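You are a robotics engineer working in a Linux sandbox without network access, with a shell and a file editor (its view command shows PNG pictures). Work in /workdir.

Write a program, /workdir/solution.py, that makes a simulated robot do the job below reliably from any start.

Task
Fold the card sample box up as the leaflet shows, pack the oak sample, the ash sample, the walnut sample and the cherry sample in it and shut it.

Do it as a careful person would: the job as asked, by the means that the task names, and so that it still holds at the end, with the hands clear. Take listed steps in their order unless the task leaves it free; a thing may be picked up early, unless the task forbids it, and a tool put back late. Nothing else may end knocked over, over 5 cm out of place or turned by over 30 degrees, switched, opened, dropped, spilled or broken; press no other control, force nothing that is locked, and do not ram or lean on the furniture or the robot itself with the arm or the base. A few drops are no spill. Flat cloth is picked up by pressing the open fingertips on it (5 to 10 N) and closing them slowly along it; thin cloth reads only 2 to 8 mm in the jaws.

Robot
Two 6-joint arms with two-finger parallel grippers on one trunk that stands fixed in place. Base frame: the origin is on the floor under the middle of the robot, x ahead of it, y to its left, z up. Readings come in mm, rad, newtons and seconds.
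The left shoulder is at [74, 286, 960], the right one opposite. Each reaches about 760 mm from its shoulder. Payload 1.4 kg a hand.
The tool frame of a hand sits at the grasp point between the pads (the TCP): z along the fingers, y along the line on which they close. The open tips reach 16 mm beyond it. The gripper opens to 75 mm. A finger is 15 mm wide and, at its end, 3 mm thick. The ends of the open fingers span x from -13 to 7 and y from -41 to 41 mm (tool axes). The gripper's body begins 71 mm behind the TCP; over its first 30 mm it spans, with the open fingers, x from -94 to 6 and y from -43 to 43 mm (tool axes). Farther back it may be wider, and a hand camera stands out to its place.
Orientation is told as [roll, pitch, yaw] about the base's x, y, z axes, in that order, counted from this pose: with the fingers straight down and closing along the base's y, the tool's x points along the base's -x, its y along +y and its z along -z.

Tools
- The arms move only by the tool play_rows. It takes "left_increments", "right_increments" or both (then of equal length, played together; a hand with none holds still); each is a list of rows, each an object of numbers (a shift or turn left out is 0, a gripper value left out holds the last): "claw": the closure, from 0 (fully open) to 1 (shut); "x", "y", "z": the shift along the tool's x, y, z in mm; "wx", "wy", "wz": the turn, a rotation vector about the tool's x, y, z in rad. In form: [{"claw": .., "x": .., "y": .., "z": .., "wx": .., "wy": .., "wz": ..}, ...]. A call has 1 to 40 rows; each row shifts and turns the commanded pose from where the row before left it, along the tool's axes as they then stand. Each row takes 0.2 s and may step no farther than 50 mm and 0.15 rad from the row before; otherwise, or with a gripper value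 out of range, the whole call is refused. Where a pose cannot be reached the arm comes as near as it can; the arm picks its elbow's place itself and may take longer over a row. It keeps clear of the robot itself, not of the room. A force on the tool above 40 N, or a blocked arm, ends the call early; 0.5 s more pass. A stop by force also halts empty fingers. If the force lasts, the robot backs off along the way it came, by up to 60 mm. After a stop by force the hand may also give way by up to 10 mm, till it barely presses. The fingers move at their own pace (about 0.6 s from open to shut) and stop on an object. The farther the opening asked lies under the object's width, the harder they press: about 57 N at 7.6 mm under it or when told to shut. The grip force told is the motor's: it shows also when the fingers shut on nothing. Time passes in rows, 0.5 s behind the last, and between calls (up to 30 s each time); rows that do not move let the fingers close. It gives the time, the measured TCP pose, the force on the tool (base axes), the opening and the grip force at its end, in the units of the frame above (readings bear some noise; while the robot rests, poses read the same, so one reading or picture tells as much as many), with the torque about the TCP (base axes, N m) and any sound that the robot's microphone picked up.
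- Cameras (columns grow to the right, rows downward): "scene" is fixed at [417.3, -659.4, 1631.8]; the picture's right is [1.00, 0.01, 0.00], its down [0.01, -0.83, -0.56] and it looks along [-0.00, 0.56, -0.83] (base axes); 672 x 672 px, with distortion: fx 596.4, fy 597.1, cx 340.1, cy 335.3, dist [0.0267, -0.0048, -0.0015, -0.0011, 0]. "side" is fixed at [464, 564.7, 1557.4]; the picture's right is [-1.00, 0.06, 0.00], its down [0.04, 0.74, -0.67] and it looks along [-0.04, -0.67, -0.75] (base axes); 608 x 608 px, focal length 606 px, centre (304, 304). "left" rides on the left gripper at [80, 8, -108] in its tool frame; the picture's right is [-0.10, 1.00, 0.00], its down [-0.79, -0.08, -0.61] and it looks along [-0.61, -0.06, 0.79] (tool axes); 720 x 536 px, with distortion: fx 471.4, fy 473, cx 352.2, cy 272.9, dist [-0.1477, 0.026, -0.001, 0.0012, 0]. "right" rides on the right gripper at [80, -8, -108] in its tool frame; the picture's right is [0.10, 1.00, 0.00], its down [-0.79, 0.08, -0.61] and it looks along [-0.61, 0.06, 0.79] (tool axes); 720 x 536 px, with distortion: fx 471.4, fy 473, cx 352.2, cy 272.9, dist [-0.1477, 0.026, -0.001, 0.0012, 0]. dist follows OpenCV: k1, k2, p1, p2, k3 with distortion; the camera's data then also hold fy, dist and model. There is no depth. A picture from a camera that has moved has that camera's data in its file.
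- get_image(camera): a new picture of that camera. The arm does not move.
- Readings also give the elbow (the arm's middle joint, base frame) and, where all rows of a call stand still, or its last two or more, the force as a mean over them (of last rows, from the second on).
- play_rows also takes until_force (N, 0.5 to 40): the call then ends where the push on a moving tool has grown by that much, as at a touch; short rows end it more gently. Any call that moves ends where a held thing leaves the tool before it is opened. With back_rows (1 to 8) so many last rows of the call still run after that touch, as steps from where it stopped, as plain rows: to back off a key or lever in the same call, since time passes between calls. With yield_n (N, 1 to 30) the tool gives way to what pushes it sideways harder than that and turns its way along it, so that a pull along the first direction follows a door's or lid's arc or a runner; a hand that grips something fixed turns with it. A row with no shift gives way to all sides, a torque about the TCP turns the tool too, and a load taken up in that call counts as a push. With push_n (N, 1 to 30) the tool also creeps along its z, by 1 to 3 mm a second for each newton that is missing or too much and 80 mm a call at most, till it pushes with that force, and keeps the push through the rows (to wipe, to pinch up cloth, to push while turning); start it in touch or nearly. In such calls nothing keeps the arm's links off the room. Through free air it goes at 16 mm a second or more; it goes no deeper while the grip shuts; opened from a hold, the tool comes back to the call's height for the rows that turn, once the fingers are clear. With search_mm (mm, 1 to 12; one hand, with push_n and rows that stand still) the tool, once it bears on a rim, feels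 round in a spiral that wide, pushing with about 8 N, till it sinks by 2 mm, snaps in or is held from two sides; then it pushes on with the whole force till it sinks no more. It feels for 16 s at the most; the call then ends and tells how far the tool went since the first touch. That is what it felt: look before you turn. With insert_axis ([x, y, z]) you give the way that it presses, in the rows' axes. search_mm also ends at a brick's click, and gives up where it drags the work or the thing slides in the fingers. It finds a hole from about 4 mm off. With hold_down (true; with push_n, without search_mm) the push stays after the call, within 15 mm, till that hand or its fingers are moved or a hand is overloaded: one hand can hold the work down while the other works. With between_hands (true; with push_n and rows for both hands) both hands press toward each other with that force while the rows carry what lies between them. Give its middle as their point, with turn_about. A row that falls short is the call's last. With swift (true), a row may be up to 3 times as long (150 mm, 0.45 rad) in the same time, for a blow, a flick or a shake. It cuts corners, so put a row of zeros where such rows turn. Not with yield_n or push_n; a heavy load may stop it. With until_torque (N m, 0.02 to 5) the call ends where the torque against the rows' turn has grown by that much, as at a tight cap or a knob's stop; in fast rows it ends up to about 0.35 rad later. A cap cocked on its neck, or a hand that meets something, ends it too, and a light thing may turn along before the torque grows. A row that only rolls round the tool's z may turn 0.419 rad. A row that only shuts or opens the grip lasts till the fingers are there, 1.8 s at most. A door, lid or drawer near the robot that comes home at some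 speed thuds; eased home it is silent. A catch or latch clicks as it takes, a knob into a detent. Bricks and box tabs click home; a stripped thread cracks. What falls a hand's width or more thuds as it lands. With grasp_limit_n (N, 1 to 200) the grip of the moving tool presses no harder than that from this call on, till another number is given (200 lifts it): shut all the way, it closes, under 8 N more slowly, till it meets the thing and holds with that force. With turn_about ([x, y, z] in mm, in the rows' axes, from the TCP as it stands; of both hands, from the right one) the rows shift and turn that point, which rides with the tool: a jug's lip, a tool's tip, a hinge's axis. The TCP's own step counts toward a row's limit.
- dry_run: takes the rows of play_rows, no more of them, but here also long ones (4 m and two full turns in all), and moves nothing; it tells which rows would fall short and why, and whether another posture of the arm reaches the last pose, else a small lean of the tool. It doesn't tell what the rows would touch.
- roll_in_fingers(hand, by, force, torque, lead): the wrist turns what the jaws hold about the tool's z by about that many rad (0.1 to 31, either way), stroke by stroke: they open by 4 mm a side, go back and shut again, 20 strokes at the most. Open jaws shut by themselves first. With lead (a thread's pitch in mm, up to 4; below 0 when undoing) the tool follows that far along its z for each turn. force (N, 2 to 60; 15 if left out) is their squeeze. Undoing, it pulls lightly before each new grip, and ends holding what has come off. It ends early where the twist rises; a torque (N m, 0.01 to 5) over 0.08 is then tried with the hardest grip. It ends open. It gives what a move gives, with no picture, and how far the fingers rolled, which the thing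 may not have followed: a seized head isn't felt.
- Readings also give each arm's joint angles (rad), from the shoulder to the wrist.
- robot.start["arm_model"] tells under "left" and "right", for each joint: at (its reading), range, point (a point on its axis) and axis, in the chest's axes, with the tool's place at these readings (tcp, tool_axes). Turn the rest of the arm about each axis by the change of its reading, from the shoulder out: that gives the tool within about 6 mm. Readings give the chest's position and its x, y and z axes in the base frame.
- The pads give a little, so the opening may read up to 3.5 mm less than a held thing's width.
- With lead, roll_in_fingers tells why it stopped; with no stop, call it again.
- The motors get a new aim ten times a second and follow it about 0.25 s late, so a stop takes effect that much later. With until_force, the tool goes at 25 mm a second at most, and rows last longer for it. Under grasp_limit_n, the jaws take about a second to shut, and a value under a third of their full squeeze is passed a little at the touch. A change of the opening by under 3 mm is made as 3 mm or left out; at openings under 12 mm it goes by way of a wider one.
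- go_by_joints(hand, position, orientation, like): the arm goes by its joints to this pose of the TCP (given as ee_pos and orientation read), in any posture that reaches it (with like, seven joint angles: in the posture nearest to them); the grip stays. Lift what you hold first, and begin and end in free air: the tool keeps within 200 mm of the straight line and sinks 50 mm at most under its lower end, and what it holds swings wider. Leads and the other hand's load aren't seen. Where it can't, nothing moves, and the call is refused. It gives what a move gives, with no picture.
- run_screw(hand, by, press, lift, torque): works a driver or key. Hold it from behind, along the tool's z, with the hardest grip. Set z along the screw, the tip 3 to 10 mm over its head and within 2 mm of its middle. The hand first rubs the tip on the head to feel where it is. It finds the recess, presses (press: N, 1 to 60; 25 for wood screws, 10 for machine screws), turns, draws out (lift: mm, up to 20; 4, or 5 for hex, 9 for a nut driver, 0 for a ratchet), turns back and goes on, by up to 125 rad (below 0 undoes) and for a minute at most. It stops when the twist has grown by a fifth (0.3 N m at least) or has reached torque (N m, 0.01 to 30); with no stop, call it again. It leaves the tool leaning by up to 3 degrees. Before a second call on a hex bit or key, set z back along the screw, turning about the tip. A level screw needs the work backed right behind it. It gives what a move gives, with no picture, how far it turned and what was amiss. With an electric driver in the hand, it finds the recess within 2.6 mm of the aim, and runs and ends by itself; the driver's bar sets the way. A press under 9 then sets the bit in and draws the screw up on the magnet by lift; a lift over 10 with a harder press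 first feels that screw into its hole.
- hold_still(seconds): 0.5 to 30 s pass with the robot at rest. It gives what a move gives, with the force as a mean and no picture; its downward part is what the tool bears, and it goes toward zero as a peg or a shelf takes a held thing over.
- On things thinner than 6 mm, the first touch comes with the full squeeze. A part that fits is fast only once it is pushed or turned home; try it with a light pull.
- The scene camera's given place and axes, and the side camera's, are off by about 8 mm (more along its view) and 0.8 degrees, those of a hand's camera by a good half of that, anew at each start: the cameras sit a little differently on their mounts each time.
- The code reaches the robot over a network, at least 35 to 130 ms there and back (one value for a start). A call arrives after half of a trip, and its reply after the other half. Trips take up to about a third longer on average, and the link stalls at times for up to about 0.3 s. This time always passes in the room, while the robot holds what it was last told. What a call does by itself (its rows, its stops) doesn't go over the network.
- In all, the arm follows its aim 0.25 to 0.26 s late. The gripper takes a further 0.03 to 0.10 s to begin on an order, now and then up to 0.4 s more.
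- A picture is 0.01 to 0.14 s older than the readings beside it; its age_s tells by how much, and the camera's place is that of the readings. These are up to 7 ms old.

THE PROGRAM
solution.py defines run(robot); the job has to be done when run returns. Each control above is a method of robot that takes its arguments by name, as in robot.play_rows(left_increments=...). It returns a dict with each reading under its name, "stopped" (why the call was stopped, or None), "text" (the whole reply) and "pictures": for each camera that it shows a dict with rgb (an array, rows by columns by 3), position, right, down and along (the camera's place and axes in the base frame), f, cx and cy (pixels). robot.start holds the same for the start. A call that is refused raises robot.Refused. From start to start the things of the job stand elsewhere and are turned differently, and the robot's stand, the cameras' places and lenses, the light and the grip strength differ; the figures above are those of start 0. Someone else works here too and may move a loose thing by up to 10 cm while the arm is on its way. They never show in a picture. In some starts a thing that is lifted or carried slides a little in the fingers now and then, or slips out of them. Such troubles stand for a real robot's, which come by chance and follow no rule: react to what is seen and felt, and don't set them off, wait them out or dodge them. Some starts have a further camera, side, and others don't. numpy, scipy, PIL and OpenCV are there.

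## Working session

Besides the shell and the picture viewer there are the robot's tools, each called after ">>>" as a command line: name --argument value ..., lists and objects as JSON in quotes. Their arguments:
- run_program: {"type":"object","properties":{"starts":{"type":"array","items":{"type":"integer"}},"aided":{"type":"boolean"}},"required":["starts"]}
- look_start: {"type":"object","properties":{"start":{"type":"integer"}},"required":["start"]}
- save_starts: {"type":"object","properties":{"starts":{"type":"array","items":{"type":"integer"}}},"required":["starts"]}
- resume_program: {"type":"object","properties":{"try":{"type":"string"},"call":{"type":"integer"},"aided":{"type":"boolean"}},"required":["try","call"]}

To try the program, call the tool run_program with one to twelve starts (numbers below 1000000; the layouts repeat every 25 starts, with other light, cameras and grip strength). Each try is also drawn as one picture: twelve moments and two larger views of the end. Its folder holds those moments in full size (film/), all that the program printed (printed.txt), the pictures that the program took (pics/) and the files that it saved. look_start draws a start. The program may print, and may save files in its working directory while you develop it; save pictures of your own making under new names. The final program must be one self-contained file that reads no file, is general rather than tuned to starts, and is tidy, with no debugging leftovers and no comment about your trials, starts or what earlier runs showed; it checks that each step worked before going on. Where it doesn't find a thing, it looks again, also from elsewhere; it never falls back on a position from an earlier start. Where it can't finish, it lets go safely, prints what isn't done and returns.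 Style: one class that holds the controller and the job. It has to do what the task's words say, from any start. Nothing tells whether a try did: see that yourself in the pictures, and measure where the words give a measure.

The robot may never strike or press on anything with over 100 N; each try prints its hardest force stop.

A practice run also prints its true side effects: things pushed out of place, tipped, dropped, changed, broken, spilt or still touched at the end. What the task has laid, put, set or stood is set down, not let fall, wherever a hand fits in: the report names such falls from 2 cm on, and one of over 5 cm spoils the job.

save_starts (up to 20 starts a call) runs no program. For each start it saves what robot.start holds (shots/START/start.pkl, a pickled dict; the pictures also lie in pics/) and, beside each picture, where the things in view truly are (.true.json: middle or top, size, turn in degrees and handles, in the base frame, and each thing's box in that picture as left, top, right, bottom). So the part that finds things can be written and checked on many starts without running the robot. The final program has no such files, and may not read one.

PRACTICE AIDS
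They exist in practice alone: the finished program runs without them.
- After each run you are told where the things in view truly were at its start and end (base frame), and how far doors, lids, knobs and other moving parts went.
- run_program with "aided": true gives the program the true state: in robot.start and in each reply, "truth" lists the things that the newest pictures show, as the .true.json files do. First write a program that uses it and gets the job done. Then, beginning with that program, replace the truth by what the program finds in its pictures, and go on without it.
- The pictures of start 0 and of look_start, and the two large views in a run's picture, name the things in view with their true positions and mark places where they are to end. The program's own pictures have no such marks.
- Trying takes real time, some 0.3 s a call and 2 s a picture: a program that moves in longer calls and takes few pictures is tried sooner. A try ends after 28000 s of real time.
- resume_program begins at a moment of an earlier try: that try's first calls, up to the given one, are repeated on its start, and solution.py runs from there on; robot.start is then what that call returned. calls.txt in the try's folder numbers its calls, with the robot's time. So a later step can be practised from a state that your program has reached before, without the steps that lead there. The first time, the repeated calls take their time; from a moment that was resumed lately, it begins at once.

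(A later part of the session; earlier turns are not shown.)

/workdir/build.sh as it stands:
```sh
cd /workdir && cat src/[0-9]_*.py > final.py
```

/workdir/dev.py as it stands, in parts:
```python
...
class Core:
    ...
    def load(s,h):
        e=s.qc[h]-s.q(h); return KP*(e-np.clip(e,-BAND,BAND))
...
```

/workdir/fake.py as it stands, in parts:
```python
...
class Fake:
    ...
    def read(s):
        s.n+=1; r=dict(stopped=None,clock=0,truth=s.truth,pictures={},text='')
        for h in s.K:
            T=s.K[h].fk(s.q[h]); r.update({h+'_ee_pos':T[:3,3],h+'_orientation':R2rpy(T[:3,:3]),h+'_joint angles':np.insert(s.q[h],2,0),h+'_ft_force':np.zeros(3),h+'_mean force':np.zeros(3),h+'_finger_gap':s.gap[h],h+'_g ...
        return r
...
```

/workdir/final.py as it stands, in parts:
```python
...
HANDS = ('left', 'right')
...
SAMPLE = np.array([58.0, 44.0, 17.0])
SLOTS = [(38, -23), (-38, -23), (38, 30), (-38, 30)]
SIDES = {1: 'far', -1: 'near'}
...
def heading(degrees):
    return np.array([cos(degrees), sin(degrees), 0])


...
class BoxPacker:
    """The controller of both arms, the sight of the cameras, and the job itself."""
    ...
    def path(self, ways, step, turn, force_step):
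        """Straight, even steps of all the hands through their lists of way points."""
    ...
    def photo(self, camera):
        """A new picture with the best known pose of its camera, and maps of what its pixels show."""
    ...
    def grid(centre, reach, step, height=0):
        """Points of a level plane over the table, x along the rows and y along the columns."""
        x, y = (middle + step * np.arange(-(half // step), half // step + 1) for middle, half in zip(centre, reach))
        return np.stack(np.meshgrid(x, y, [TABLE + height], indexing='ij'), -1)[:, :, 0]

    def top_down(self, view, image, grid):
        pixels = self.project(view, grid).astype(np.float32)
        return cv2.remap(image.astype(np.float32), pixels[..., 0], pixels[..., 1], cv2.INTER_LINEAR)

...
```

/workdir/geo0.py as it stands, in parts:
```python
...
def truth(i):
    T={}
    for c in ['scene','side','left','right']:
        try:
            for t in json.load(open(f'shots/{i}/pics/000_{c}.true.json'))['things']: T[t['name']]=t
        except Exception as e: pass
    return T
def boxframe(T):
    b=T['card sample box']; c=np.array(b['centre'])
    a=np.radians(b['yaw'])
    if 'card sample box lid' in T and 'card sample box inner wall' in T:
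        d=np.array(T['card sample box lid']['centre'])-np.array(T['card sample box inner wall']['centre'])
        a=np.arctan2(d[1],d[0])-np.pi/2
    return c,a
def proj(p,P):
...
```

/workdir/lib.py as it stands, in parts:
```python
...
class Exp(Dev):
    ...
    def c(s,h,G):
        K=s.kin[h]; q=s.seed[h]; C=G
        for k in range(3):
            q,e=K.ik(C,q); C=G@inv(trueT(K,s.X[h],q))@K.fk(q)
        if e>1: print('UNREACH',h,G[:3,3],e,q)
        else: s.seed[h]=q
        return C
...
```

```bash
cd /workdir; echo ------; cat solution.py; echo ----; cat t1.py; echo ---; cat t2.py; echo ---; cat geo0.py; cat opt.py
```

```text
------
import sys,re,traceback; sys.path.insert(0,'/workdir')
from job import *
def run(robot):
    s=Job(robot,12,(54,'lift')); A=np.array
    try:
        s.stage('pack',s.packall); s.stage('lower',s.lower); s.stage('tuck',s.tuck); s.stage('shut',s.shut)
    except RuntimeError as e: print(e); print(traceback.format_exc()[-900:] if s.fake else "",s.calls)
----
import pickle,time,numpy as np,geo0,cv2,lib
from final import *
np.set_printoptions(precision=2,suppress=True,linewidth=170)
class R:
    def get_image(s,camera): return dict(pictures={camera:s.p})
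old=pickle.load(open('v/cal.pkl','rb')); X=pickle.load(open('v/calx.pkl','rb'))
for i in(1,12):
    st,log=pickle.load(open(f'runs/004_start{i}/log.pkl','rb')); r=R(); r.start=st; s=BoxPacker(r); c,a=geo0.boxframe(geo0.truth(i)); true=np.r_[c[:2],np.degrees(a)+90]; k=0; S=[]; seen=set()
    for h in HANDS: r.p=st['pictures'][h]; s.photo(h)
    for l in log[1:]:
        if 'left_ee_pos' in l: s.reading=l
        for h,p in l['pictures'].items():
            if h=='scene': continue
            o=old[i][1][k]; k+=1; r.p=p; v=s.photo(h); key=tuple(v.joints.round(1))
            if key in seen: continue
            seen.add(key); s.place=true.copy(); d=s.register(v,True)
            if d is not None: S.append(SimpleNamespace(view=v,doubt=d,seen=invert(s.box_frame())@v.pose,round=0,place=true.copy()))
    def run(sub):
        s.sightings=sub
        for x in sub: x.place=true.copy()
        for h in HANDS: s.arms[h].error=ERROR_MEAN.copy()
        t0=time.time(); s.calibrate(); T={h:np.array([carry(invert(s.box_frame())@s.corrected(h,x.view.joints,x.view.torque,s.arms[h].error),TIP) for x in S if x.view.camera==h]) for h in HANDS}
        return T,time.time()-t0
    T,t=run(S); print(i,len(S),'time',round(t,1),'place err',s.place-true)
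    for h in HANDS:
        K=lib.Kin(st,h); O=np.array([carry(invert(s.box_frame(true))@lib.trueT(K,X[i,h],x.view.joints),TIP) for x in S if x.view.camera==h]); e=s.arms[h].error
        E=np.array([difference(x.view.pose,s.camera_pose(x.view)) for x in S if x.view.camera==h and np.trace(x.doubt[:3,:3])<6])
        print(' ',h,len(E),'vs old',(T[h]-O).mean(0),(T[h]-O).std(0),'res',E[:,:3].std(0),np.degrees(E[:,3:].std(0)),'cam',e[12:15],'base',carry(nudge(e[18:]),s.arms[h].points[0])-s.arms[h].points[0])
    for j in range(2):
        T2,_=run(S[j::2]); print('  half',[((T2[h]-T[h]).mean(0),(T2[h]-T[h]).std(0)) for h in HANDS])
---
import pickle,time,numpy as np,geo0,cv2,lib
from final import *
np.set_printoptions(precision=2,suppress=True,linewidth=170)
class R:
    def get_image(s,camera): return dict(pictures={camera:s.p})
old=pickle.load(open('v/cal.pkl','rb'))
for i in(1,12):
    st,log=pickle.load(open(f'runs/004_start{i}/log.pkl','rb')); r=R(); r.start=st; s=BoxPacker(r); c,a=geo0.boxframe(geo0.truth(i)); s.place=np.r_[c[:2],np.degrees(a)+90]; k=0; S=[]
    for h in HANDS: r.p=st['pictures'][h]; s.photo(h)
    for l in log[1:]:
        if 'left_ee_pos' in l: s.reading=l
        for h,p in l['pictures'].items():
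            if h=='scene': continue
            o=old[i][1][k]; k+=1; r.p=p
            if o[6]<200: continue
            v=s.photo(h); v.pose=o[4]; rim=s.contours(v,s.posed(s.place,{}),PANELS); off,st_=s.find_edges(v,rim,4); ok=st_>.6
            S.append(np.c_[off,rim.local[:,2],rim.scale,st_,rim.owners][ok])
    S=np.concatenate(S)
    for z in(0,3):
        for lo,hi in((0,1.4),(1.4,2),(2,9)):
            m=(S[:,1]==z)&(S[:,2]>lo)&(S[:,2]<hi); print(i,'z',z,'scale',lo,m.sum(),np.percentile(S[m,0],[15,50,85]),end=' | ')
        print()
---
import json,numpy as np,pickle,cv2
from collections import defaultdict
def truth(i):
    T={}
    for c in ['scene','side','left','right']:
        try:
            for t in json.load(open(f'shots/{i}/pics/000_{c}.true.json'))['things']: T[t['name']]=t
        except Exception as e: pass
    return T
def boxframe(T):
    b=T['card sample box']; c=np.array(b['centre'])
    a=np.radians(b['yaw'])
    if 'card sample box lid' in T and 'card sample box inner wall' in T:
        d=np.array(T['card sample box lid']['centre'])-np.array(T['card sample box inner wall']['centre'])
        a=np.arctan2(d[1],d[0])-np.pi/2
    return c,a
def proj(p,P):
    P=np.asarray(P,float); d=P-p['position']
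    R=np.array([p['right'],p['down'],p['along']]); q=d@R.T
    x=q[...,0]/q[...,2]; y=q[...,1]/q[...,2]
    k=p.get('dist')
    if k is not None:
        k1,k2,p1,p2,k3=k; r2=x*x+y*y; f=1+k1*r2+k2*r2*r2+k3*r2**3
        x,y=x*f+2*p1*x*y+p2*(r2+2*x*x), y*f+p1*(r2+2*y*y)+2*p2*x*y
    return np.stack([p['f']*x+p['cx'],p.get('fy',p['f'])*y+p['cy']],-1)
if __name__=='__main__':
    D=defaultdict(list)
    for i in range(25):
        T=truth(i); c,a=boxframe(T)
        R=np.array([[np.cos(a),np.sin(a),0],[-np.sin(a),np.cos(a),0],[0,0,1]])
        for n,t in T.items():
            if n.startswith('card'):
                for k in ['centre','pivot','top']:
                    if k in t: D[n,k].append(R@(np.array(t[k])-c))
                if 'handles' in t: D[n,'h'].append(R@(np.array(t['handles'][0])-c))
                if 'axis' in t: D[n,'axis'].append(R@np.array(t['axis'])); D[n,'so'].append(t['shut_open']+[t['now']])
    for k,v in sorted(D.items()): print(k,len(v),np.round(np.mean(v,0),1),np.round(np.std(v,0),1))
"""offline pose optimiser: sphere model of both arms"""
from job import *
import model,fake
from scipy.spatial.distance import cdist
from scipy.optimize import minimize
def _sph(H,r):
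    lo,hi=H.min(0),H.max(0); from scipy.spatial import ConvexHull
    E=ConvexHull(H).equations; g=np.stack(np.meshgrid(*[np.linspace(a,b,max(5,int((b-a)/4))) for a,b in zip(lo,hi)]),-1).reshape(-1,3)
    d=-(g@E[:,:3].T+E[:,3]).max(1); g=g[d>0]; d=d[d>0]; out=[]; left=np.ones(len(g),bool)
    while left.any():
        i=np.argmax(np.where(left,d,-1)); out.append(np.r_[g[i],d[i]+2]); left&=np.linalg.norm(g-g[i],axis=1)>d[i]+r
    return np.array(out).reshape(-1,4)
_C={}
def spheres(K,q,h,gap):
    gap=75 if gap>30 else 0
    if (h,gap) not in _C: _C[h,gap]=np.concatenate([_sph(H,9) for H in model.hand(h,gap)])
    T,P,A=K.chain(q); S=_C[h,gap].copy(); S[:,:3]=ap(T,S[:,:3]); o=A[4]*np.sign(A[4]@(P[4]-ap(T,[-44,0,-167])))
    seg=lambda a,b,r,n:np.c_[np.linspace(a,b,n),np.full(n,r)]; d=unit(P[3]-P[2]); f=rv(A[2]*np.arctan2(60,245))@d; e=P[2]+.45*(P[3]-245*f-P[2])
    return np.r_[S,seg(P[4]+o*10,P[4]+o*42,36,3),seg(P[4]+o*12,P[3]+o*52,26,3),seg(P[3]-A[3]*15,P[3]+A[3]*15,40,2),seg(e,P[3],33,9),seg(P[2]-A[2]*20,P[2]+A[2]*20,44,2)]
def gapof(A,B): return (cdist(A[:,:3],B[:,:3])-A[:,3:]-B[:,3]).min()
class Opt:
    def __init__(s,B=(392,-115,0)):
        s.j=j=Job(fake.Fake(12),12); j.B=TF(rv([0,0,rad(B[2])]),[B[0],B[1],740]); s.seed={}; j.maxlean=1
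    def pose(s,h,w,k=0):
        j=s.j; K=j.kin[h]
        try: q,tau=j.solve(h,w,s.seed.get((h,k),K.at))
        except RuntimeError:
            try: q,tau=j.solve(h,w,K.at)
            except RuntimeError as e: return None
        s.seed[h,k]=q; qc=q+tau/KP; g=75 if w.gap is None else w.gap; D=spheres(K,q+j.X[h][:6],h,g); C=spheres(K,qc,h,g)
        lim=np.minimum(np.minimum(q,qc)-K.rng[:,0],K.rng[:,1]-np.maximum(q,qc)); c=C[:-11]
        plate=(np.hypot(np.maximum(c[:,0]-140,0),np.maximum(c[:,2]-830,0))-c[:,3]).min()
        return D,C,{h[0]+' lim%d'%(lim.argmin()+1):lim.min()*200-24,h[0]+' plate':plate-38,h[0]+' torque':(.27-abs(tau/KP).max())*300}
    def score(s,ways,cache=None):
        P={h:[s.pose(h,w,k) for k,w in enumerate(ws)] for h,ws in ways.items()}; P.update(cache or {})
        if any(p is None for ps in P.values() for p in ps): return {'unreach':-200}
        m={}
        for ps in P.values():
            for p in ps:
                for k,v in p[2].items(): m[k]=min(m.get(k,1e9),v)
        if len(P)==2:
            n=max(map(len,P.values())); G=lambda h,k:P[h][min(k,len(P[h])-1)]
            m['arms']=min(gapof(G(L,k)[0],G(R,k)[0]) for k in range(n))-24; m['cmd']=min(gapof(G(L,k)[1],G(R,k)[1]) for k in range(n))-30
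        return m
    def best(s,f,x0,sd,cost=lambda x:0,n=250,lo=None,hi=None,cap=15):
        rng=np.random.default_rng(0); x=np.array(x0,float); sd=np.array(sd,float)
        def val(x): w=f(x); ex=w.pop('box',{}); m=dict(s.score(w),**ex); v=np.minimum(list(m.values()),cap); return v.min()+.03*v.mean()-cost(x),m
        b,m=val(x)
        for i in range(n):
            y=x+sd*rng.normal(size=len(x))*(rng.random(len(x))<.5)*(1-.8*i/n)
            if lo is not None: y=np.clip(y,lo,hi)
            v,mm=val(y)
            if v>b: b,m,x=v,mm,y
        print(np.round(x,2).tolist(),{k:round(v) for k,v in m.items() if v<25}); return x
def hpose(j,p,N): return j.W([p[0],p[1],3],[p[2],p[3],-1],[cos(p[4]),sin(p[4]),0],F=-N*UP,gap=0)
from scipy.spatial import ConvexHull
_E={}
def cloud(ang,names=None):
    F=model.frames(ang); out=[]
    for n in names or model.PAN:
        P=np.array(model.PAN[n][3]); e=np.concatenate([np.linspace(a,b,int(np.linalg.norm(b-a)/5)+2) for a,b in zip(P,np.roll(P,1,0))]); c=P.mean(0)
        e=np.r_[e,c+(e[::3]-c)*.6]; out.append(ap(F[n],np.c_[e,np.full(len(e),1.5)]))
    P=np.concatenate(out); return P[P[:,2]>4]
def clear(j,h,w,P):
    g=round(75 if w.gap is None else w.gap)
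    if (h,g) not in _E: _E[h,g]=[np.unique(np.round(ConvexHull(H).equations,4),axis=0) for H in model.hand(h,g)]
    Q=ap(inv(w.T)@j.B,P); return min((Q@E[:,:3].T+E[:,3]).max(1).min() for E in _E[h,g])-1.5 if len(P) else 99
```

View /workdir/start0/pics/000_scene.png

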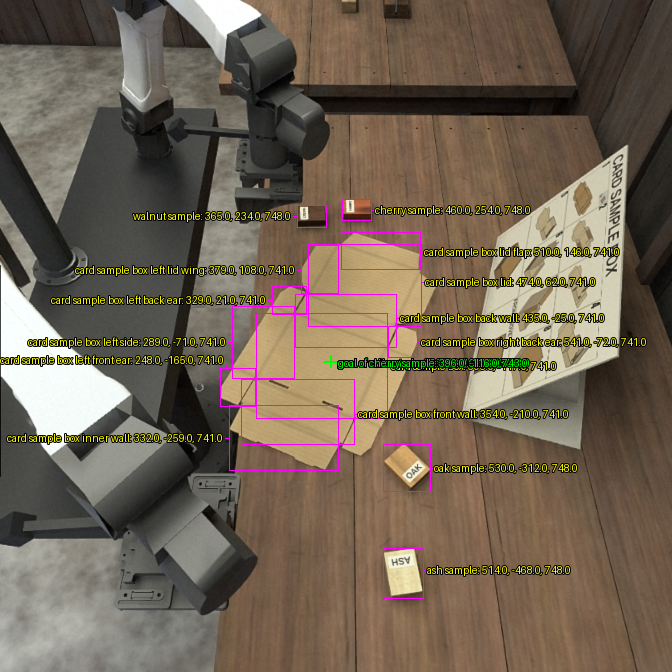

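```bash
cd /workdir && cat > /tmp/lay.py <<'E'
import sys; sys.path.insert(0,'/workdir')
import geo0,numpy as np,pickle
for i in range(25):
    T=geo0.truth(i); c,a=geo0.boxframe(T); st=pickle.load(open(f'shots/{i}/start.pkl','rb'))
    o='%2d box %d,%d,%d'%(i,c[0],c[1],np.degrees(a)+90)
    for n in('oak','ash','walnut','cherry'):
        t=T.get(n+' sample'); o+=' | %s %s'%(n[0],'%d,%d,%d'%(t['centre'][0],t['centre'][1],t['yaw']) if t else '-')
    lf=[t for n,t in T.items() if 'leaf' in n]
    o+=' | cams '+' '.join('%s(%d,%d,%d)'%(k[:2],*p['position']) for k,p in st['pictures'].items() if k in('scene','side'))
    o+=' L%s R%s'%(tuple(np.int32(st['left_ee_pos']).tolist()),tuple(np.int32(st['right_ee_pos']).tolist()))
    print(o.replace(', ',','))
print([k for k in T if 'card' not in k])
E
python3 /tmp/lay.py; cat lib.py | head -60; ls runs | tail -5; ls runs/057_start12; cat runs/057_start12/calls.txt | tail -3
```

```text
 0 box 395,-117,66 | o 530,-312,42 | a 514,-468,-172 | w 365,234,-86 | c 460,254,-89 | cams sc(417,-659,1631) si(464,564,1557) L(267,54,953) R(226,-504,986)
 1 box 467,1,89 | o 578,-382,118 | a 425,-283,-22 | w 309,160,-68 | c 510,429,1 | cams sc(132,-839,1800) si(639,646,1556) L(318,99,980) R(297,-143,1020)
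 2 box 457,-10,100 | o 637,-257,111 | a 428,-258,161 | w 479,378,49 | c 379,437,38 | cams sc(837,-894,1875) si(63,876,1874) L(295,155,982) R(345,-502,952)
 3 box 392,-55,104 | o 589,-384,150 | a 473,-299,1 | w 297,332,-18 | c 521,434,94 | cams sc(156,-688,1448) si(825,447,1630) L(297,150,973) R(316,-105,952)
 4 box 487,102,-102 | o 598,-271,45 | a 300,-210,28 | w 392,334,158 | c 515,566,-171 | cams sc(349,-596,1517) si(676,805,1537) L(299,258,983) R(271,-41,982)
 5 box 461,-126,63 | o 586,-474,112 | a 533,-375,38 | w 405,203,171 | c 630,284,-57 | cams sc(157,902,1638) si(-69,1606,2151) L(271,44,952) R(376,-291,952)
 6 box 391,-31,83 | o 589,-332,140 | a 398,-295,46 | w 460,360,170 | c 354,374,-96 | cams sc(103,-982,1615) si(777,-299,1647) L(311,124,1000) R(314,-109,975)
 7 box 411,-67,111 | o 446,-445,107 | a 512,-525,65 | w 336,342,-62 | c 497,273,-97 | cams sc(63,-715,1517) si(857,-656,1518) L(325,69,954) R(318,-232,952)
 8 box 514,74,-118 | o 516,-287,-34 | a 433,-335,-87 | w 417,335,-153 | c 633,371,82 | cams sc(775,-688,1497) si(-296,-863,2163) L(340,203,953) R(275,-445,990)
 9 box 482,-110,125 | o 588,-423,10 | a 497,-401,-171 | w 475,310,-111 | c 527,174,4 | cams sc(-509,982,1932) si(809,730,1408) L(364,471,952) R(284,-571,953)
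10 box 463,-30,75 | o 412,-383,-138 | a 717,-310,111 | w 605,448,-19 | c 465,336,-115 | cams sc(297,781,1479) si(675,-993,1687) L(309,121,976) R(316,-109,952)
11 box 400,-243,134 | o 332,-466,78 | a 571,-423,-92 | w 527,228,-2 | c 548,124,29 | cams sc(35,350,1683) si(-242,714,2277) L(307,378,951) R(224,-607,953)
12 box 445,-132,104 | o 467,-399,-169 | a 367,-400,130 | w 411,349,45 | c 485,234,20 | cams sc(890,-320,1591) si(-101,-859,1687) L(266,54,992) R(332,-210,951)
13 box 463,20,83 | o 492,-314,80 | a 580,-331,22 | w 450,513,146 | c 644,311,-39 | cams sc(101,-450,1662) si(914,705,1475) L(310,546,954) R(269,-446,982)
14 box 466,-101,134 | o 475,-405,70 | a 372,-536,75 | w 528,223,65 | c 632,124,76 | cams sc(374,468,1698) si(773,-710,1553) L(293,406,949) R(321,-275,952)
15 box 458,7,61 | o 333,-243,-31 | a 532,-269,-15 | w 474,372,8 | c 439,495,17 | cams sc(190,833,1446) si(131,-582,1446) L(324,218,997) R(254,-95,1003)
16 box 461,-120,228 | o 391,-466,53 | a 557,-433,-152 | w 355,116,178 | c 472,186,-127 | cams sc(-160,-966,1531) si(575,-992,1742) L(274,17,954) R(312,-241,1023)
17 box 445,-144,110 | o 361,-535,-30 | a 480,-516,-2 | w 485,396,-68 | c 433,237,118 | cams sc(833,512,1558) si(150,-105,1879) L(267,49,1001) R(372,-322,951)
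18 box 508,30,-101 | o 356,-604,-120 | a 402,-481,2 | w 313,-42,-169 | c 676,231,70 | cams sc(-81,277,1663) si(245,-1023,1897) L(294,407,951) R(328,-217,952)
19 box 355,-59,63 | o 487,-287,-78 | a 403,-425,176 | w 336,339,-70 | c 584,232,18 | cams sc(777,404,1555) si(238,182,1759) L(307,125,952) R(380,-185,952)
20 box 453,-221,90 | o 454,-592,21 | a 677,-409,165 | w 429,338,-95 | c 535,317,-140 | cams sc(138,-877,1437) si(-293,-1845,2100) L(298,401,948) R(359,-330,952)
21 box 503,-29,65 | o 608,-420,26 | a 369,-435,-142 | w 322,283,95 | c 390,383,-57 | cams sc(305,677,1573) si(798,-700,1573) L(261,89,1010) R(307,-543,955)
22 box 378,69,101 | o 288,-363,-58 | a 508,-248,-108 | w 304,492,-126 | c 536,406,-101 | cams sc(799,623,1563) si(-238,524,1953) L(316,237,1028) R(323,-81,952)
23 box 461,-178,49 | o 621,-424,17 | a 421,-472,-24 | w 353,194,-75 | c 493,341,152 | cams sc(428,726,1490) si(825,-741,1991) L(268,46,954) R(214,-512,996)
24 box 420,-10,99 | o 431,-473,-111 | a 632,-460,-154 | w 376,373,-165 | c 461,467,67 | cams sc(145,738,1484) si(799,-1040,1686) L(310,129,981) R(321,-536,953)
['oak sample', 'ash sample', 'walnut sample', 'cherry sample']
import numpy as np, cv2, pickle
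from scipy.spatial.transform import Rotation as Rot
from scipy.ndimage import map_coordinates
np.set_printoptions(precision=1,suppress=True,linewidth=160)
R0=np.diag([-1.,1,-1])
def rv(v): return cv2.Rodrigues(np.asarray(v,float))[0]
def lg(R): return Rot.from_matrix(R).as_rotvec()
def TF(R=np.eye(3),p=(0,0,0)):
    T=np.eye(4);T[:3,:3]=R;T[:3,3]=p;return T
def inv(T): return TF(T[:3,:3].T,-T[:3,:3].T@T[:3,3])
def ap(T,P): return np.asarray(P,float)@T[:3,:3].T+T[:3,3]
def unit(v): v=np.asarray(v,float); return v/np.linalg.norm(v)
def ortho(R): u,_,vt=np.linalg.svd(R); return u@vt
def rpy2R(o): return Rot.from_euler('xyz',o).as_matrix()@R0
def R2rpy(R): return Rot.from_matrix(R@R0).as_euler('xyz')
def lerp(A,B,t): return TF(A[:3,:3]@rv(t*lg(A[:3,:3].T@B[:3,:3])),A[:3,3]*(1-t)+B[:3,3]*t)
def about(p,a,q):
    R=rv(np.asarray(a,float)*q); return TF(R,p-R@p)
J6=[0,1,3,4,5,6]
class Kin:
    def __init__(s,start,h):
        m=start['arm_model'][h]; C=TF(ortho(np.array(start['chest axes']).T),start['chest position'])
        s.at=np.array(m['at'])[J6]; s.rng=np.array(m['range'])[J6]
        s.pt=ap(C,np.array(m['point'])[J6]); s.ax=np.array([unit(C[:3,:3]@m['axis'][j]) for j in J6])
        s.T0=C@TF(ortho(np.array(m['tool_axes']).T),m['tcp'])
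    def chain(s,q):
        T=np.eye(4);P=[];A=[]
        for j in range(6):
            P.append(ap(T,s.pt[j]));A.append(T[:3,:3]@s.ax[j]); T=T@about(s.pt[j],s.ax[j],q[j]-s.at[j])
        return T@s.T0,np.array(P),np.array(A)
    def fk(s,q): return s.chain(q)[0]
    def jac(s,q):
        T,P,A=s.chain(q); return T,np.r_[np.cross(A,T[:3,3]-P).T,A.T]
    def ik(s,G,q=None,n=60):
        q=np.array(s.at if q is None else q); W=np.array([1,1,1,200,200,200.])
        for k in range(n):
            T,J=s.jac(q); e=np.r_[G[:3,3]-T[:3,3],lg(G[:3,:3]@T[:3,:3].T)]*W
            if np.linalg.norm(e)<.05: break
            J=J*W[:,None]; d=np.linalg.solve(J.T@J+25*np.eye(6),J.T@e); d*=min(1,.3/abs(d).max())
            q=np.clip(q+d,s.rng[:,0],s.rng[:,1])
        return q,np.linalg.norm(e)
def camT(p): return TF(ortho(np.array([p['right'],p['down'],p['along']]).T),p['position'])
def proj(p,C,P):
    q=(np.asarray(P,float)-C[:3,3])@C[:3,:3]; z=np.maximum(q[...,2],1)
    x=q[...,0]/z; y=q[...,1]/z; k=p.get('dist')
    if k is not None:
        k1,k2,p1,p2,k3=k; r2=np.minimum(x*x+y*y,2); f=1+k1*r2+k2*r2*r2+k3*r2**3
        x,y=x*f+2*p1*x*y+p2*(r2+2*x*x), y*f+p1*(r2+2*y*y)+2*p2*x*y
    return np.stack([p['f']*x+p['cx'],p.get('fy',p['f'])*y+p['cy']],-1)
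def tool(p,z=(0,0,-1),x=(-1,0,0)):
    z=unit(z); x=np.asarray(x,float); x=unit(x-z*(x@z)); return TF(np.c_[x,np.cross(z,x),z],p)
class Dev:
    def __init__(s,robot):
        s.r=robot; s.st=robot.start; s.log=[]; s.last=robot.start
        if 'arm_model' not in s.st: s.st=dict(pickle.load(open('/workdir/shots/0/start.pkl','rb')),**s.st)
        s.kin={h:Kin(s.st,h) for h in('left','right')}
        s.cmd={h:s.meas(h) for h in s.kin}; s.T={}
    def meas(s,h): return TF(rpy2R(s.last[h+'_orientation']),s.last[h+'_ee_pos'])
    def q(s,h): return np.array(s.last[h+'_joint angles'])[J6]
    def note(s,r):
053_start12
054_start12
055_start12
056_start12
057_start12
calls.txt
ck_lower.pkl
ck_pack.pkl
ck_shut.pkl
ck_tuck.pkl
film
film.png
pics
printed.txt
solution.py
trace.txt
691 876.5 s get_image
692 887.1 s hold_still
693 887.2 s get_image
```

```bash
cd /workdir && for r in runs/004_start1 runs/004_start12 runs/041_start12 runs/045_start12 runs/057_start12; do echo $r; ls -l --time-style=full-iso $r | awk '{print $7,$9}' | cut -c1-8,19- | tr '\n' ';'; ls -l --time-style=full-iso $r/pics | awk '{print $7}' | sed -n '2p;$p' | cut -c1-8 | tr '\n' ' '; wc -l < $r/calls.txt; done; sh build.sh; python3 t1.py; python3 - <<'E'
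import pickle,numpy as np
for i in(0,1,2,3,9,20):
    st=pickle.load(open(f'/workdir/shots/{i}/start.pkl','rb')); print(i,st['chest position'],st['chest axes'][0],np.round(st['arm_model']['left']['point'][0]),np.round(st['arm_model']['left']['range'],2).tolist() if i==0 else '',list(st['pictures']))
E
```

```text
runs/004_start1
 ;00:00:00 calls.txt;04:16:34 film;00:00:00 film.png;04:16:27 log.pkl;04:16:26 pics;04:16:12 printed.txt;04:13:55 solution.py;00:00:00 00:00:00 254
runs/004_start12
 ;00:00:00 calls.txt;04:16:35 film;00:00:00 film.png;04:16:28 log.pkl;04:16:27 pics;04:16:14 printed.txt;04:13:55 solution.py;00:00:00 00:00:00 254
runs/041_start12
 ;00:00:00 calls.txt;09:26:00 ck_crease.pkl;09:26:45 ck_far.pkl;09:27:33 ck_near.pkl;09:22:35 ck_place2.pkl;09:27:44 film;00:00:00 film.png;09:26:00 pics;09:27:33 printed.txt;09:22:10 solution.py;09:27:33 trace.txt;00:00:00 00:00:00 184
runs/045_start12
 ;00:00:00 calls.txt;09:51:54 ck_bears.pkl;09:49:36 ck_far.pkl;09:53:43 ck_fears.pkl;09:50:28 ck_near.pkl;09:55:06 ck_roll.pkl;09:55:21 film;00:00:00 film.png;09:55:06 pics;09:55:06 printed.txt;09:48:44 solution.py;09:55:06 trace.txt;00:00:00 00:00:00 368
runs/057_start12
 ;00:00:00 calls.txt;12:54:54 ck_lower.pkl;12:54:16 ck_pack.pkl;12:55:45 ck_shut.pkl;12:55:30 ck_tuck.pkl;12:56:05 film;00:00:00 film.png;12:55:45 pics;12:55:45 printed.txt;12:52:36 solution.py;12:55:45 trace.txt;00:00:00 00:00:00 693
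1 40 time 4.3 place err [-7.57  5.14  0.24]
  left 14 vs old [ 0.33 -0.14 -1.08] [0.16 0.14 0.16] res [1.11 0.86 0.63] [0.14 0.09 0.11] cam [-2.76  1.86 -1.64] base [-5.56  2.81 -3.  ]
  right 8 vs old [ 0.36  0.05 -0.51] [0.21 0.16 0.37] res [0.65 0.69 0.64] [0.11 0.14 0.11] cam [-0.17 -1.58  0.97] base [-15.7    0.22  -0.36]
  half [(array([-0.35, -0.43,  0.77]), array([0.23, 0.1 , 0.24])), (array([-0.45, -0.57,  1.34]), array([0.45, 0.27, 0.63]))]
  half [(array([ 0.25,  0.42, -0.75]), array([0.18, 0.17, 0.15])), (array([ 1.31,  0.19, -0.39]), array([0.49, 0.38, 0.44]))]
12 42 time 4.5 place err [-0.78 -0.3   0.81]
  left 19 vs old [-0.48 -0.03 -0.2 ] [0.1  0.22 0.15] res [3.31 1.85 1.37] [0.21 0.26 0.19] cam [ 0.68 -5.24 -3.22] base [-3.12 -4.57 -1.62]
  right 3 vs old [ 2.33  0.61 -0.77] [0.38 0.42 0.42] res [0.54 0.33 0.59] [0.03 0.07 0.03] cam [-5.8  -3.01 -8.03] base [-11.66  -3.99   2.78]
  half [(array([-0.28, -0.06,  0.12]), array([0.1 , 0.13, 0.08])), (array([-0.64, -0.16,  0.44]), array([0.48, 0.43, 0.37]))]
  half [(array([0.36, 0.13, 0.3 ]), array([0.11, 0.17, 0.07])), (array([-0.25, -0.34,  1.07]), array([0.37, 0.32, 0.43]))]
0 [0.1, -0.1, 959.9] [1.0, -0.0004, 0.0] [ 60. 300. -41.] [[-2.58, 3.02], [-1.54, 2.06], [0.0, 0.0], [0.03, 3.05], [-1.54, 1.54], [0.03, 3.11], [-2.06, 2.06]] ['scene', 'right', 'left', 'side']
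1 [0.2, -0.0, 960.0] [1.0, -0.0004, 0.0] [ 60. 300. -41.]  ['scene', 'right', 'left', 'side']
2 [-0.1, -0.0, 959.9] [1.0, -0.0004, 0.0] [ 60. 300. -41.]  ['scene', 'right', 'left', 'side']
3 [0.1, 0.1, 960.1] [1.0, -0.0004, 0.0] [ 60. 300. -41.]  ['scene', 'right', 'left', 'side']
9 [0.1, -0.2, 959.8] [1.0, -0.0004, 0.0] [ 60. 300. -41.]  ['scene', 'right', 'left', 'side']
20 [0.0, 0.1, 959.9] [1.0, -0.0004, 0.0] [ 60. 300. -41.]  ['scene', 'right', 'left', 'side']
```

```bash
cd /workdir && cat > /tmp/sm.py <<'E'
import sys; sys.path.insert(0,'/workdir')
import geo0,numpy as np,pickle,cv2,json
rows=[]
for n in('oak','ash','walnut','cherry'):
    c=[]
    for i in range(25):
        T=geo0.truth(i); t=T[n+' sample']; st=pickle.load(open(f'shots/{i}/start.pkl','rb'))
        for cam,p in st['pictures'].items():
            P=np.array([*t['centre'][:2],757]); q=geo0.proj(p,P); d=np.linalg.norm(P-p['position']); h,w=p['rgb'].shape[:2]
            if (P-p['position'])@np.array(p['along'])/d>.75 and 60<q[0]<w-60 and 60<q[1]<h-60: c.append((d,i,cam,p,t))
    c.sort(key=lambda x:x[0]); ims=[]
    for d,i,cam,p,t in c[:3]+c[-30::12]:
        a=np.radians(t['yaw']); g=np.arange(-60,60,.8); X,Y=np.meshgrid(g,g)
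        P=np.dstack([t['centre'][0]+X*np.cos(a)+Y*np.sin(a),t['centre'][1]+X*np.sin(a)-Y*np.cos(a),757+0*X]); q=geo0.proj(p,P).astype(np.float32)
        im=cv2.remap(p['rgb'],q[...,0],q[...,1],cv2.INTER_LINEAR); cv2.putText(im,f'{i} {cam}',(2,12),0,.4,(0,255,0)); ims.append(im)
    rows.append(np.hstack(ims))
cv2.imwrite('v/a.png',np.vstack(rows)[...,::-1]); print(t)
E
python3 /tmp/sm.py
```

```text
{'name': 'cherry sample', 'centre': [379.0, 437.0, 748.0], 'size': [44.0, 58.0, 17.0], 'yaw': 38.0, 'tilt': 0, 'foot_top_z': [740.0, 757.0]}
```

View /workdir/v/a.png

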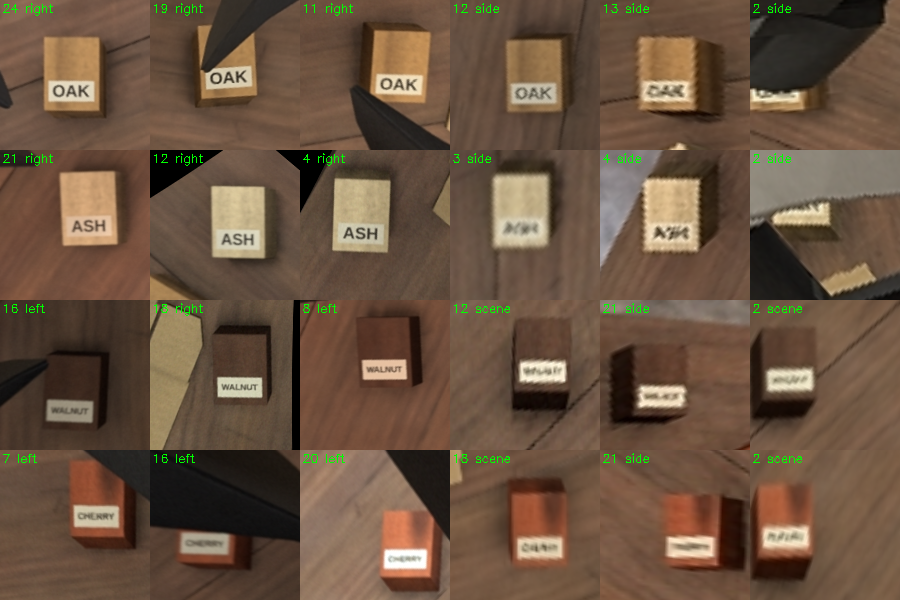

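```bash
cd /workdir && cat > src/5_spot.py <<'E'

    # ------------------------------------------------------------------ seeing the samples

    def spot(self, view, wood, centre, reach, step, headings, height=SAMPLE[2]):
        """Match a sample's labelled top face to a view; give the score and the place (x, y, heading)."""
        picture = self.top_down(view, view.colour * COLOUR_WEIGHTS, self.grid(centre, np.add(reach, 36), step, height))
        cells, places = self.grid((0, 0), (36, 36), step), self.grid(centre, reach, step)
        best = (0, None)
        for angle in headings:
            def patch(middle, length, width):
                depth = np.minimum(length / 2 - abs(cells @ heading(angle) - middle),
                                   width / 2 - abs(cells @ heading(angle + 90)))
                return np.clip(depth / max(step, 2) + 0.5, 0, 1)[..., None]

            face, label = patch(0, *SAMPLE[:2]), patch(*LABEL)
            template = ((face - label) * WOODS[wood] + label * LABEL_COLOUR) * COLOUR_WEIGHTS
            score = cv2.matchTemplate(picture, np.float32(template), cv2.TM_CCOEFF_NORMED)
            cell = np.unravel_index(score.argmax(), score.shape)
            if score[cell] > best[0]:
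                best = score[cell], np.r_[places[cell][:2], angle]
        return best
E
python3 - <<'E'
import re
s=open('/workdir/src/1_head.py').read()
s=s.replace("SLOTS = [","""# The samples' label (middle, length, width), and log colours against the table (yellow, warmth, light).
LABEL = (14, 17, 36)
LABEL_COLOUR = (0.1, -0.3, 0.75)
WOODS = {'oak': (0.15, 0.35, 0.5), 'ash': (0.15, -0.1, 0.8), 'walnut': (-0.05, 0, -0.4), 'cherry': (-0.25, 0.6, 0.1)}
COLOUR_WEIGHTS = np.float32([2, 1.2, 1])
SLOTS = [""")
open('/workdir/src/1_head.py','w').write(s)
E
sh build.sh; cat > t3.py <<'E'
import pickle,time,numpy as np,geo0,cv2,sys
from final import *
import final
np.set_printoptions(precision=2,suppress=True,linewidth=170)
class R:
    def get_image(s,camera): return dict(pictures=s.start['pictures'])
C={w:[] for w in list(WOODS)+['label']}; M=[]
for i in range(25):
    r=R(); r.start=pickle.load(open(f'shots/{i}/start.pkl','rb')); s=BoxPacker(r); T=geo0.truth(i)
    for cam in r.start['pictures']:
        v=s.photo(cam)
        for w in WOODS:
            t=T[w+' sample']; sc,p=s.spot(v,w,t['centre'][:2],(40,40),2,t['yaw']+np.array([-94,-90,-86]))
            if sc>.7:
                P=lambda a,b:np.r_[p[:2],757]+a[...,None]*heading(p[2])+b[...,None]*heading(p[2]+90)
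                m=lambda a,b:s.top_down(v,v.colour,P(*np.meshgrid(a,b))).mean((0,1))
                C[w].append(np.r_[m(np.arange(-24,0),np.arange(-17,18)),sc]); C['label'].append(np.r_[m(np.arange(8,21),np.arange(-16,17)),sc])
                if w=='walnut' and cam in HANDS: M.append(s.top_down(v,v.colour,P(*np.meshgrid(np.arange(-36,37),np.arange(-30,31))))[...,2])
for w in C: print(w,len(C[w]),np.median(C[w],0),np.std(C[w],0))
M=np.mean(M,0); print(M[24:37].mean(0)[::2].round(1).tolist()); print(M[:,43:57].mean(1)[::2].round(1).tolist())
E
python3 t3.py
```

```text
oak 33 [0.2  0.23 0.44 0.8 ] [0.01 0.02 0.07 0.05]
ash 55 [ 0.19 -0.09  0.76  0.89] [0.01 0.04 0.05 0.05]
walnut 8 [-0.06  0.12 -0.29  0.74] [0.01 0.01 0.06 0.04]
cherry 11 [-0.18  0.48 -0.1   0.75] [0.01 0.01 0.04 0.03]
label 107 [ 0.12 -0.27  0.7   0.84] [0.01 0.04 0.07 0.07]
[-0.0, -0.10000000149011612, -0.20000000298023224, -0.699999988079071, -0.6000000238418579, -0.30000001192092896, -0.30000001192092896, -0.30000001192092896, -0.30000001192092896, -0.30000001192092896, -0.30000001192092896, -0.30000001192092896, -0.30000001192092896, -0.30000001192092896, -0.30000001192092896, -0.30000001192092896, -0.30000001192092896, -0.30000001192092896, -0.30000001192092896, -0.30000001192092896, -0.20000000298023224, 0.5, 0.8999999761581421, 0.8999999761581421, 0.699999988079071, 0.6000000238418579, 0.699999988079071, 0.8999999761581421, 0.8999999761581421, 0.4000000059604645, -0.20000000298023224, -0.30000001192092896, -0.30000001192092896, -0.4000000059604645, -0.5, -0.5, -0.5]
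[-0.10000000149011612, -0.10000000149011612, -0.10000000149011612, -0.20000000298023224, -0.20000000298023224, -0.20000000298023224, 0.30000001192092896, 0.8999999761581421, 0.800000011920929, 0.699999988079071, 0.699999988079071, 0.800000011920929, 0.800000011920929, 0.800000011920929, 0.800000011920929, 0.800000011920929, 0.800000011920929, 0.800000011920929, 0.800000011920929, 0.800000011920929, 0.800000011920929, 0.800000011920929, 0.8999999761581421, 0.699999988079071, 0.30000001192092896, -0.4000000059604645, -0.6000000238418579, -0.6000000238418579, -0.30000001192092896, -0.20000000298023224, -0.10000000149011612]
```

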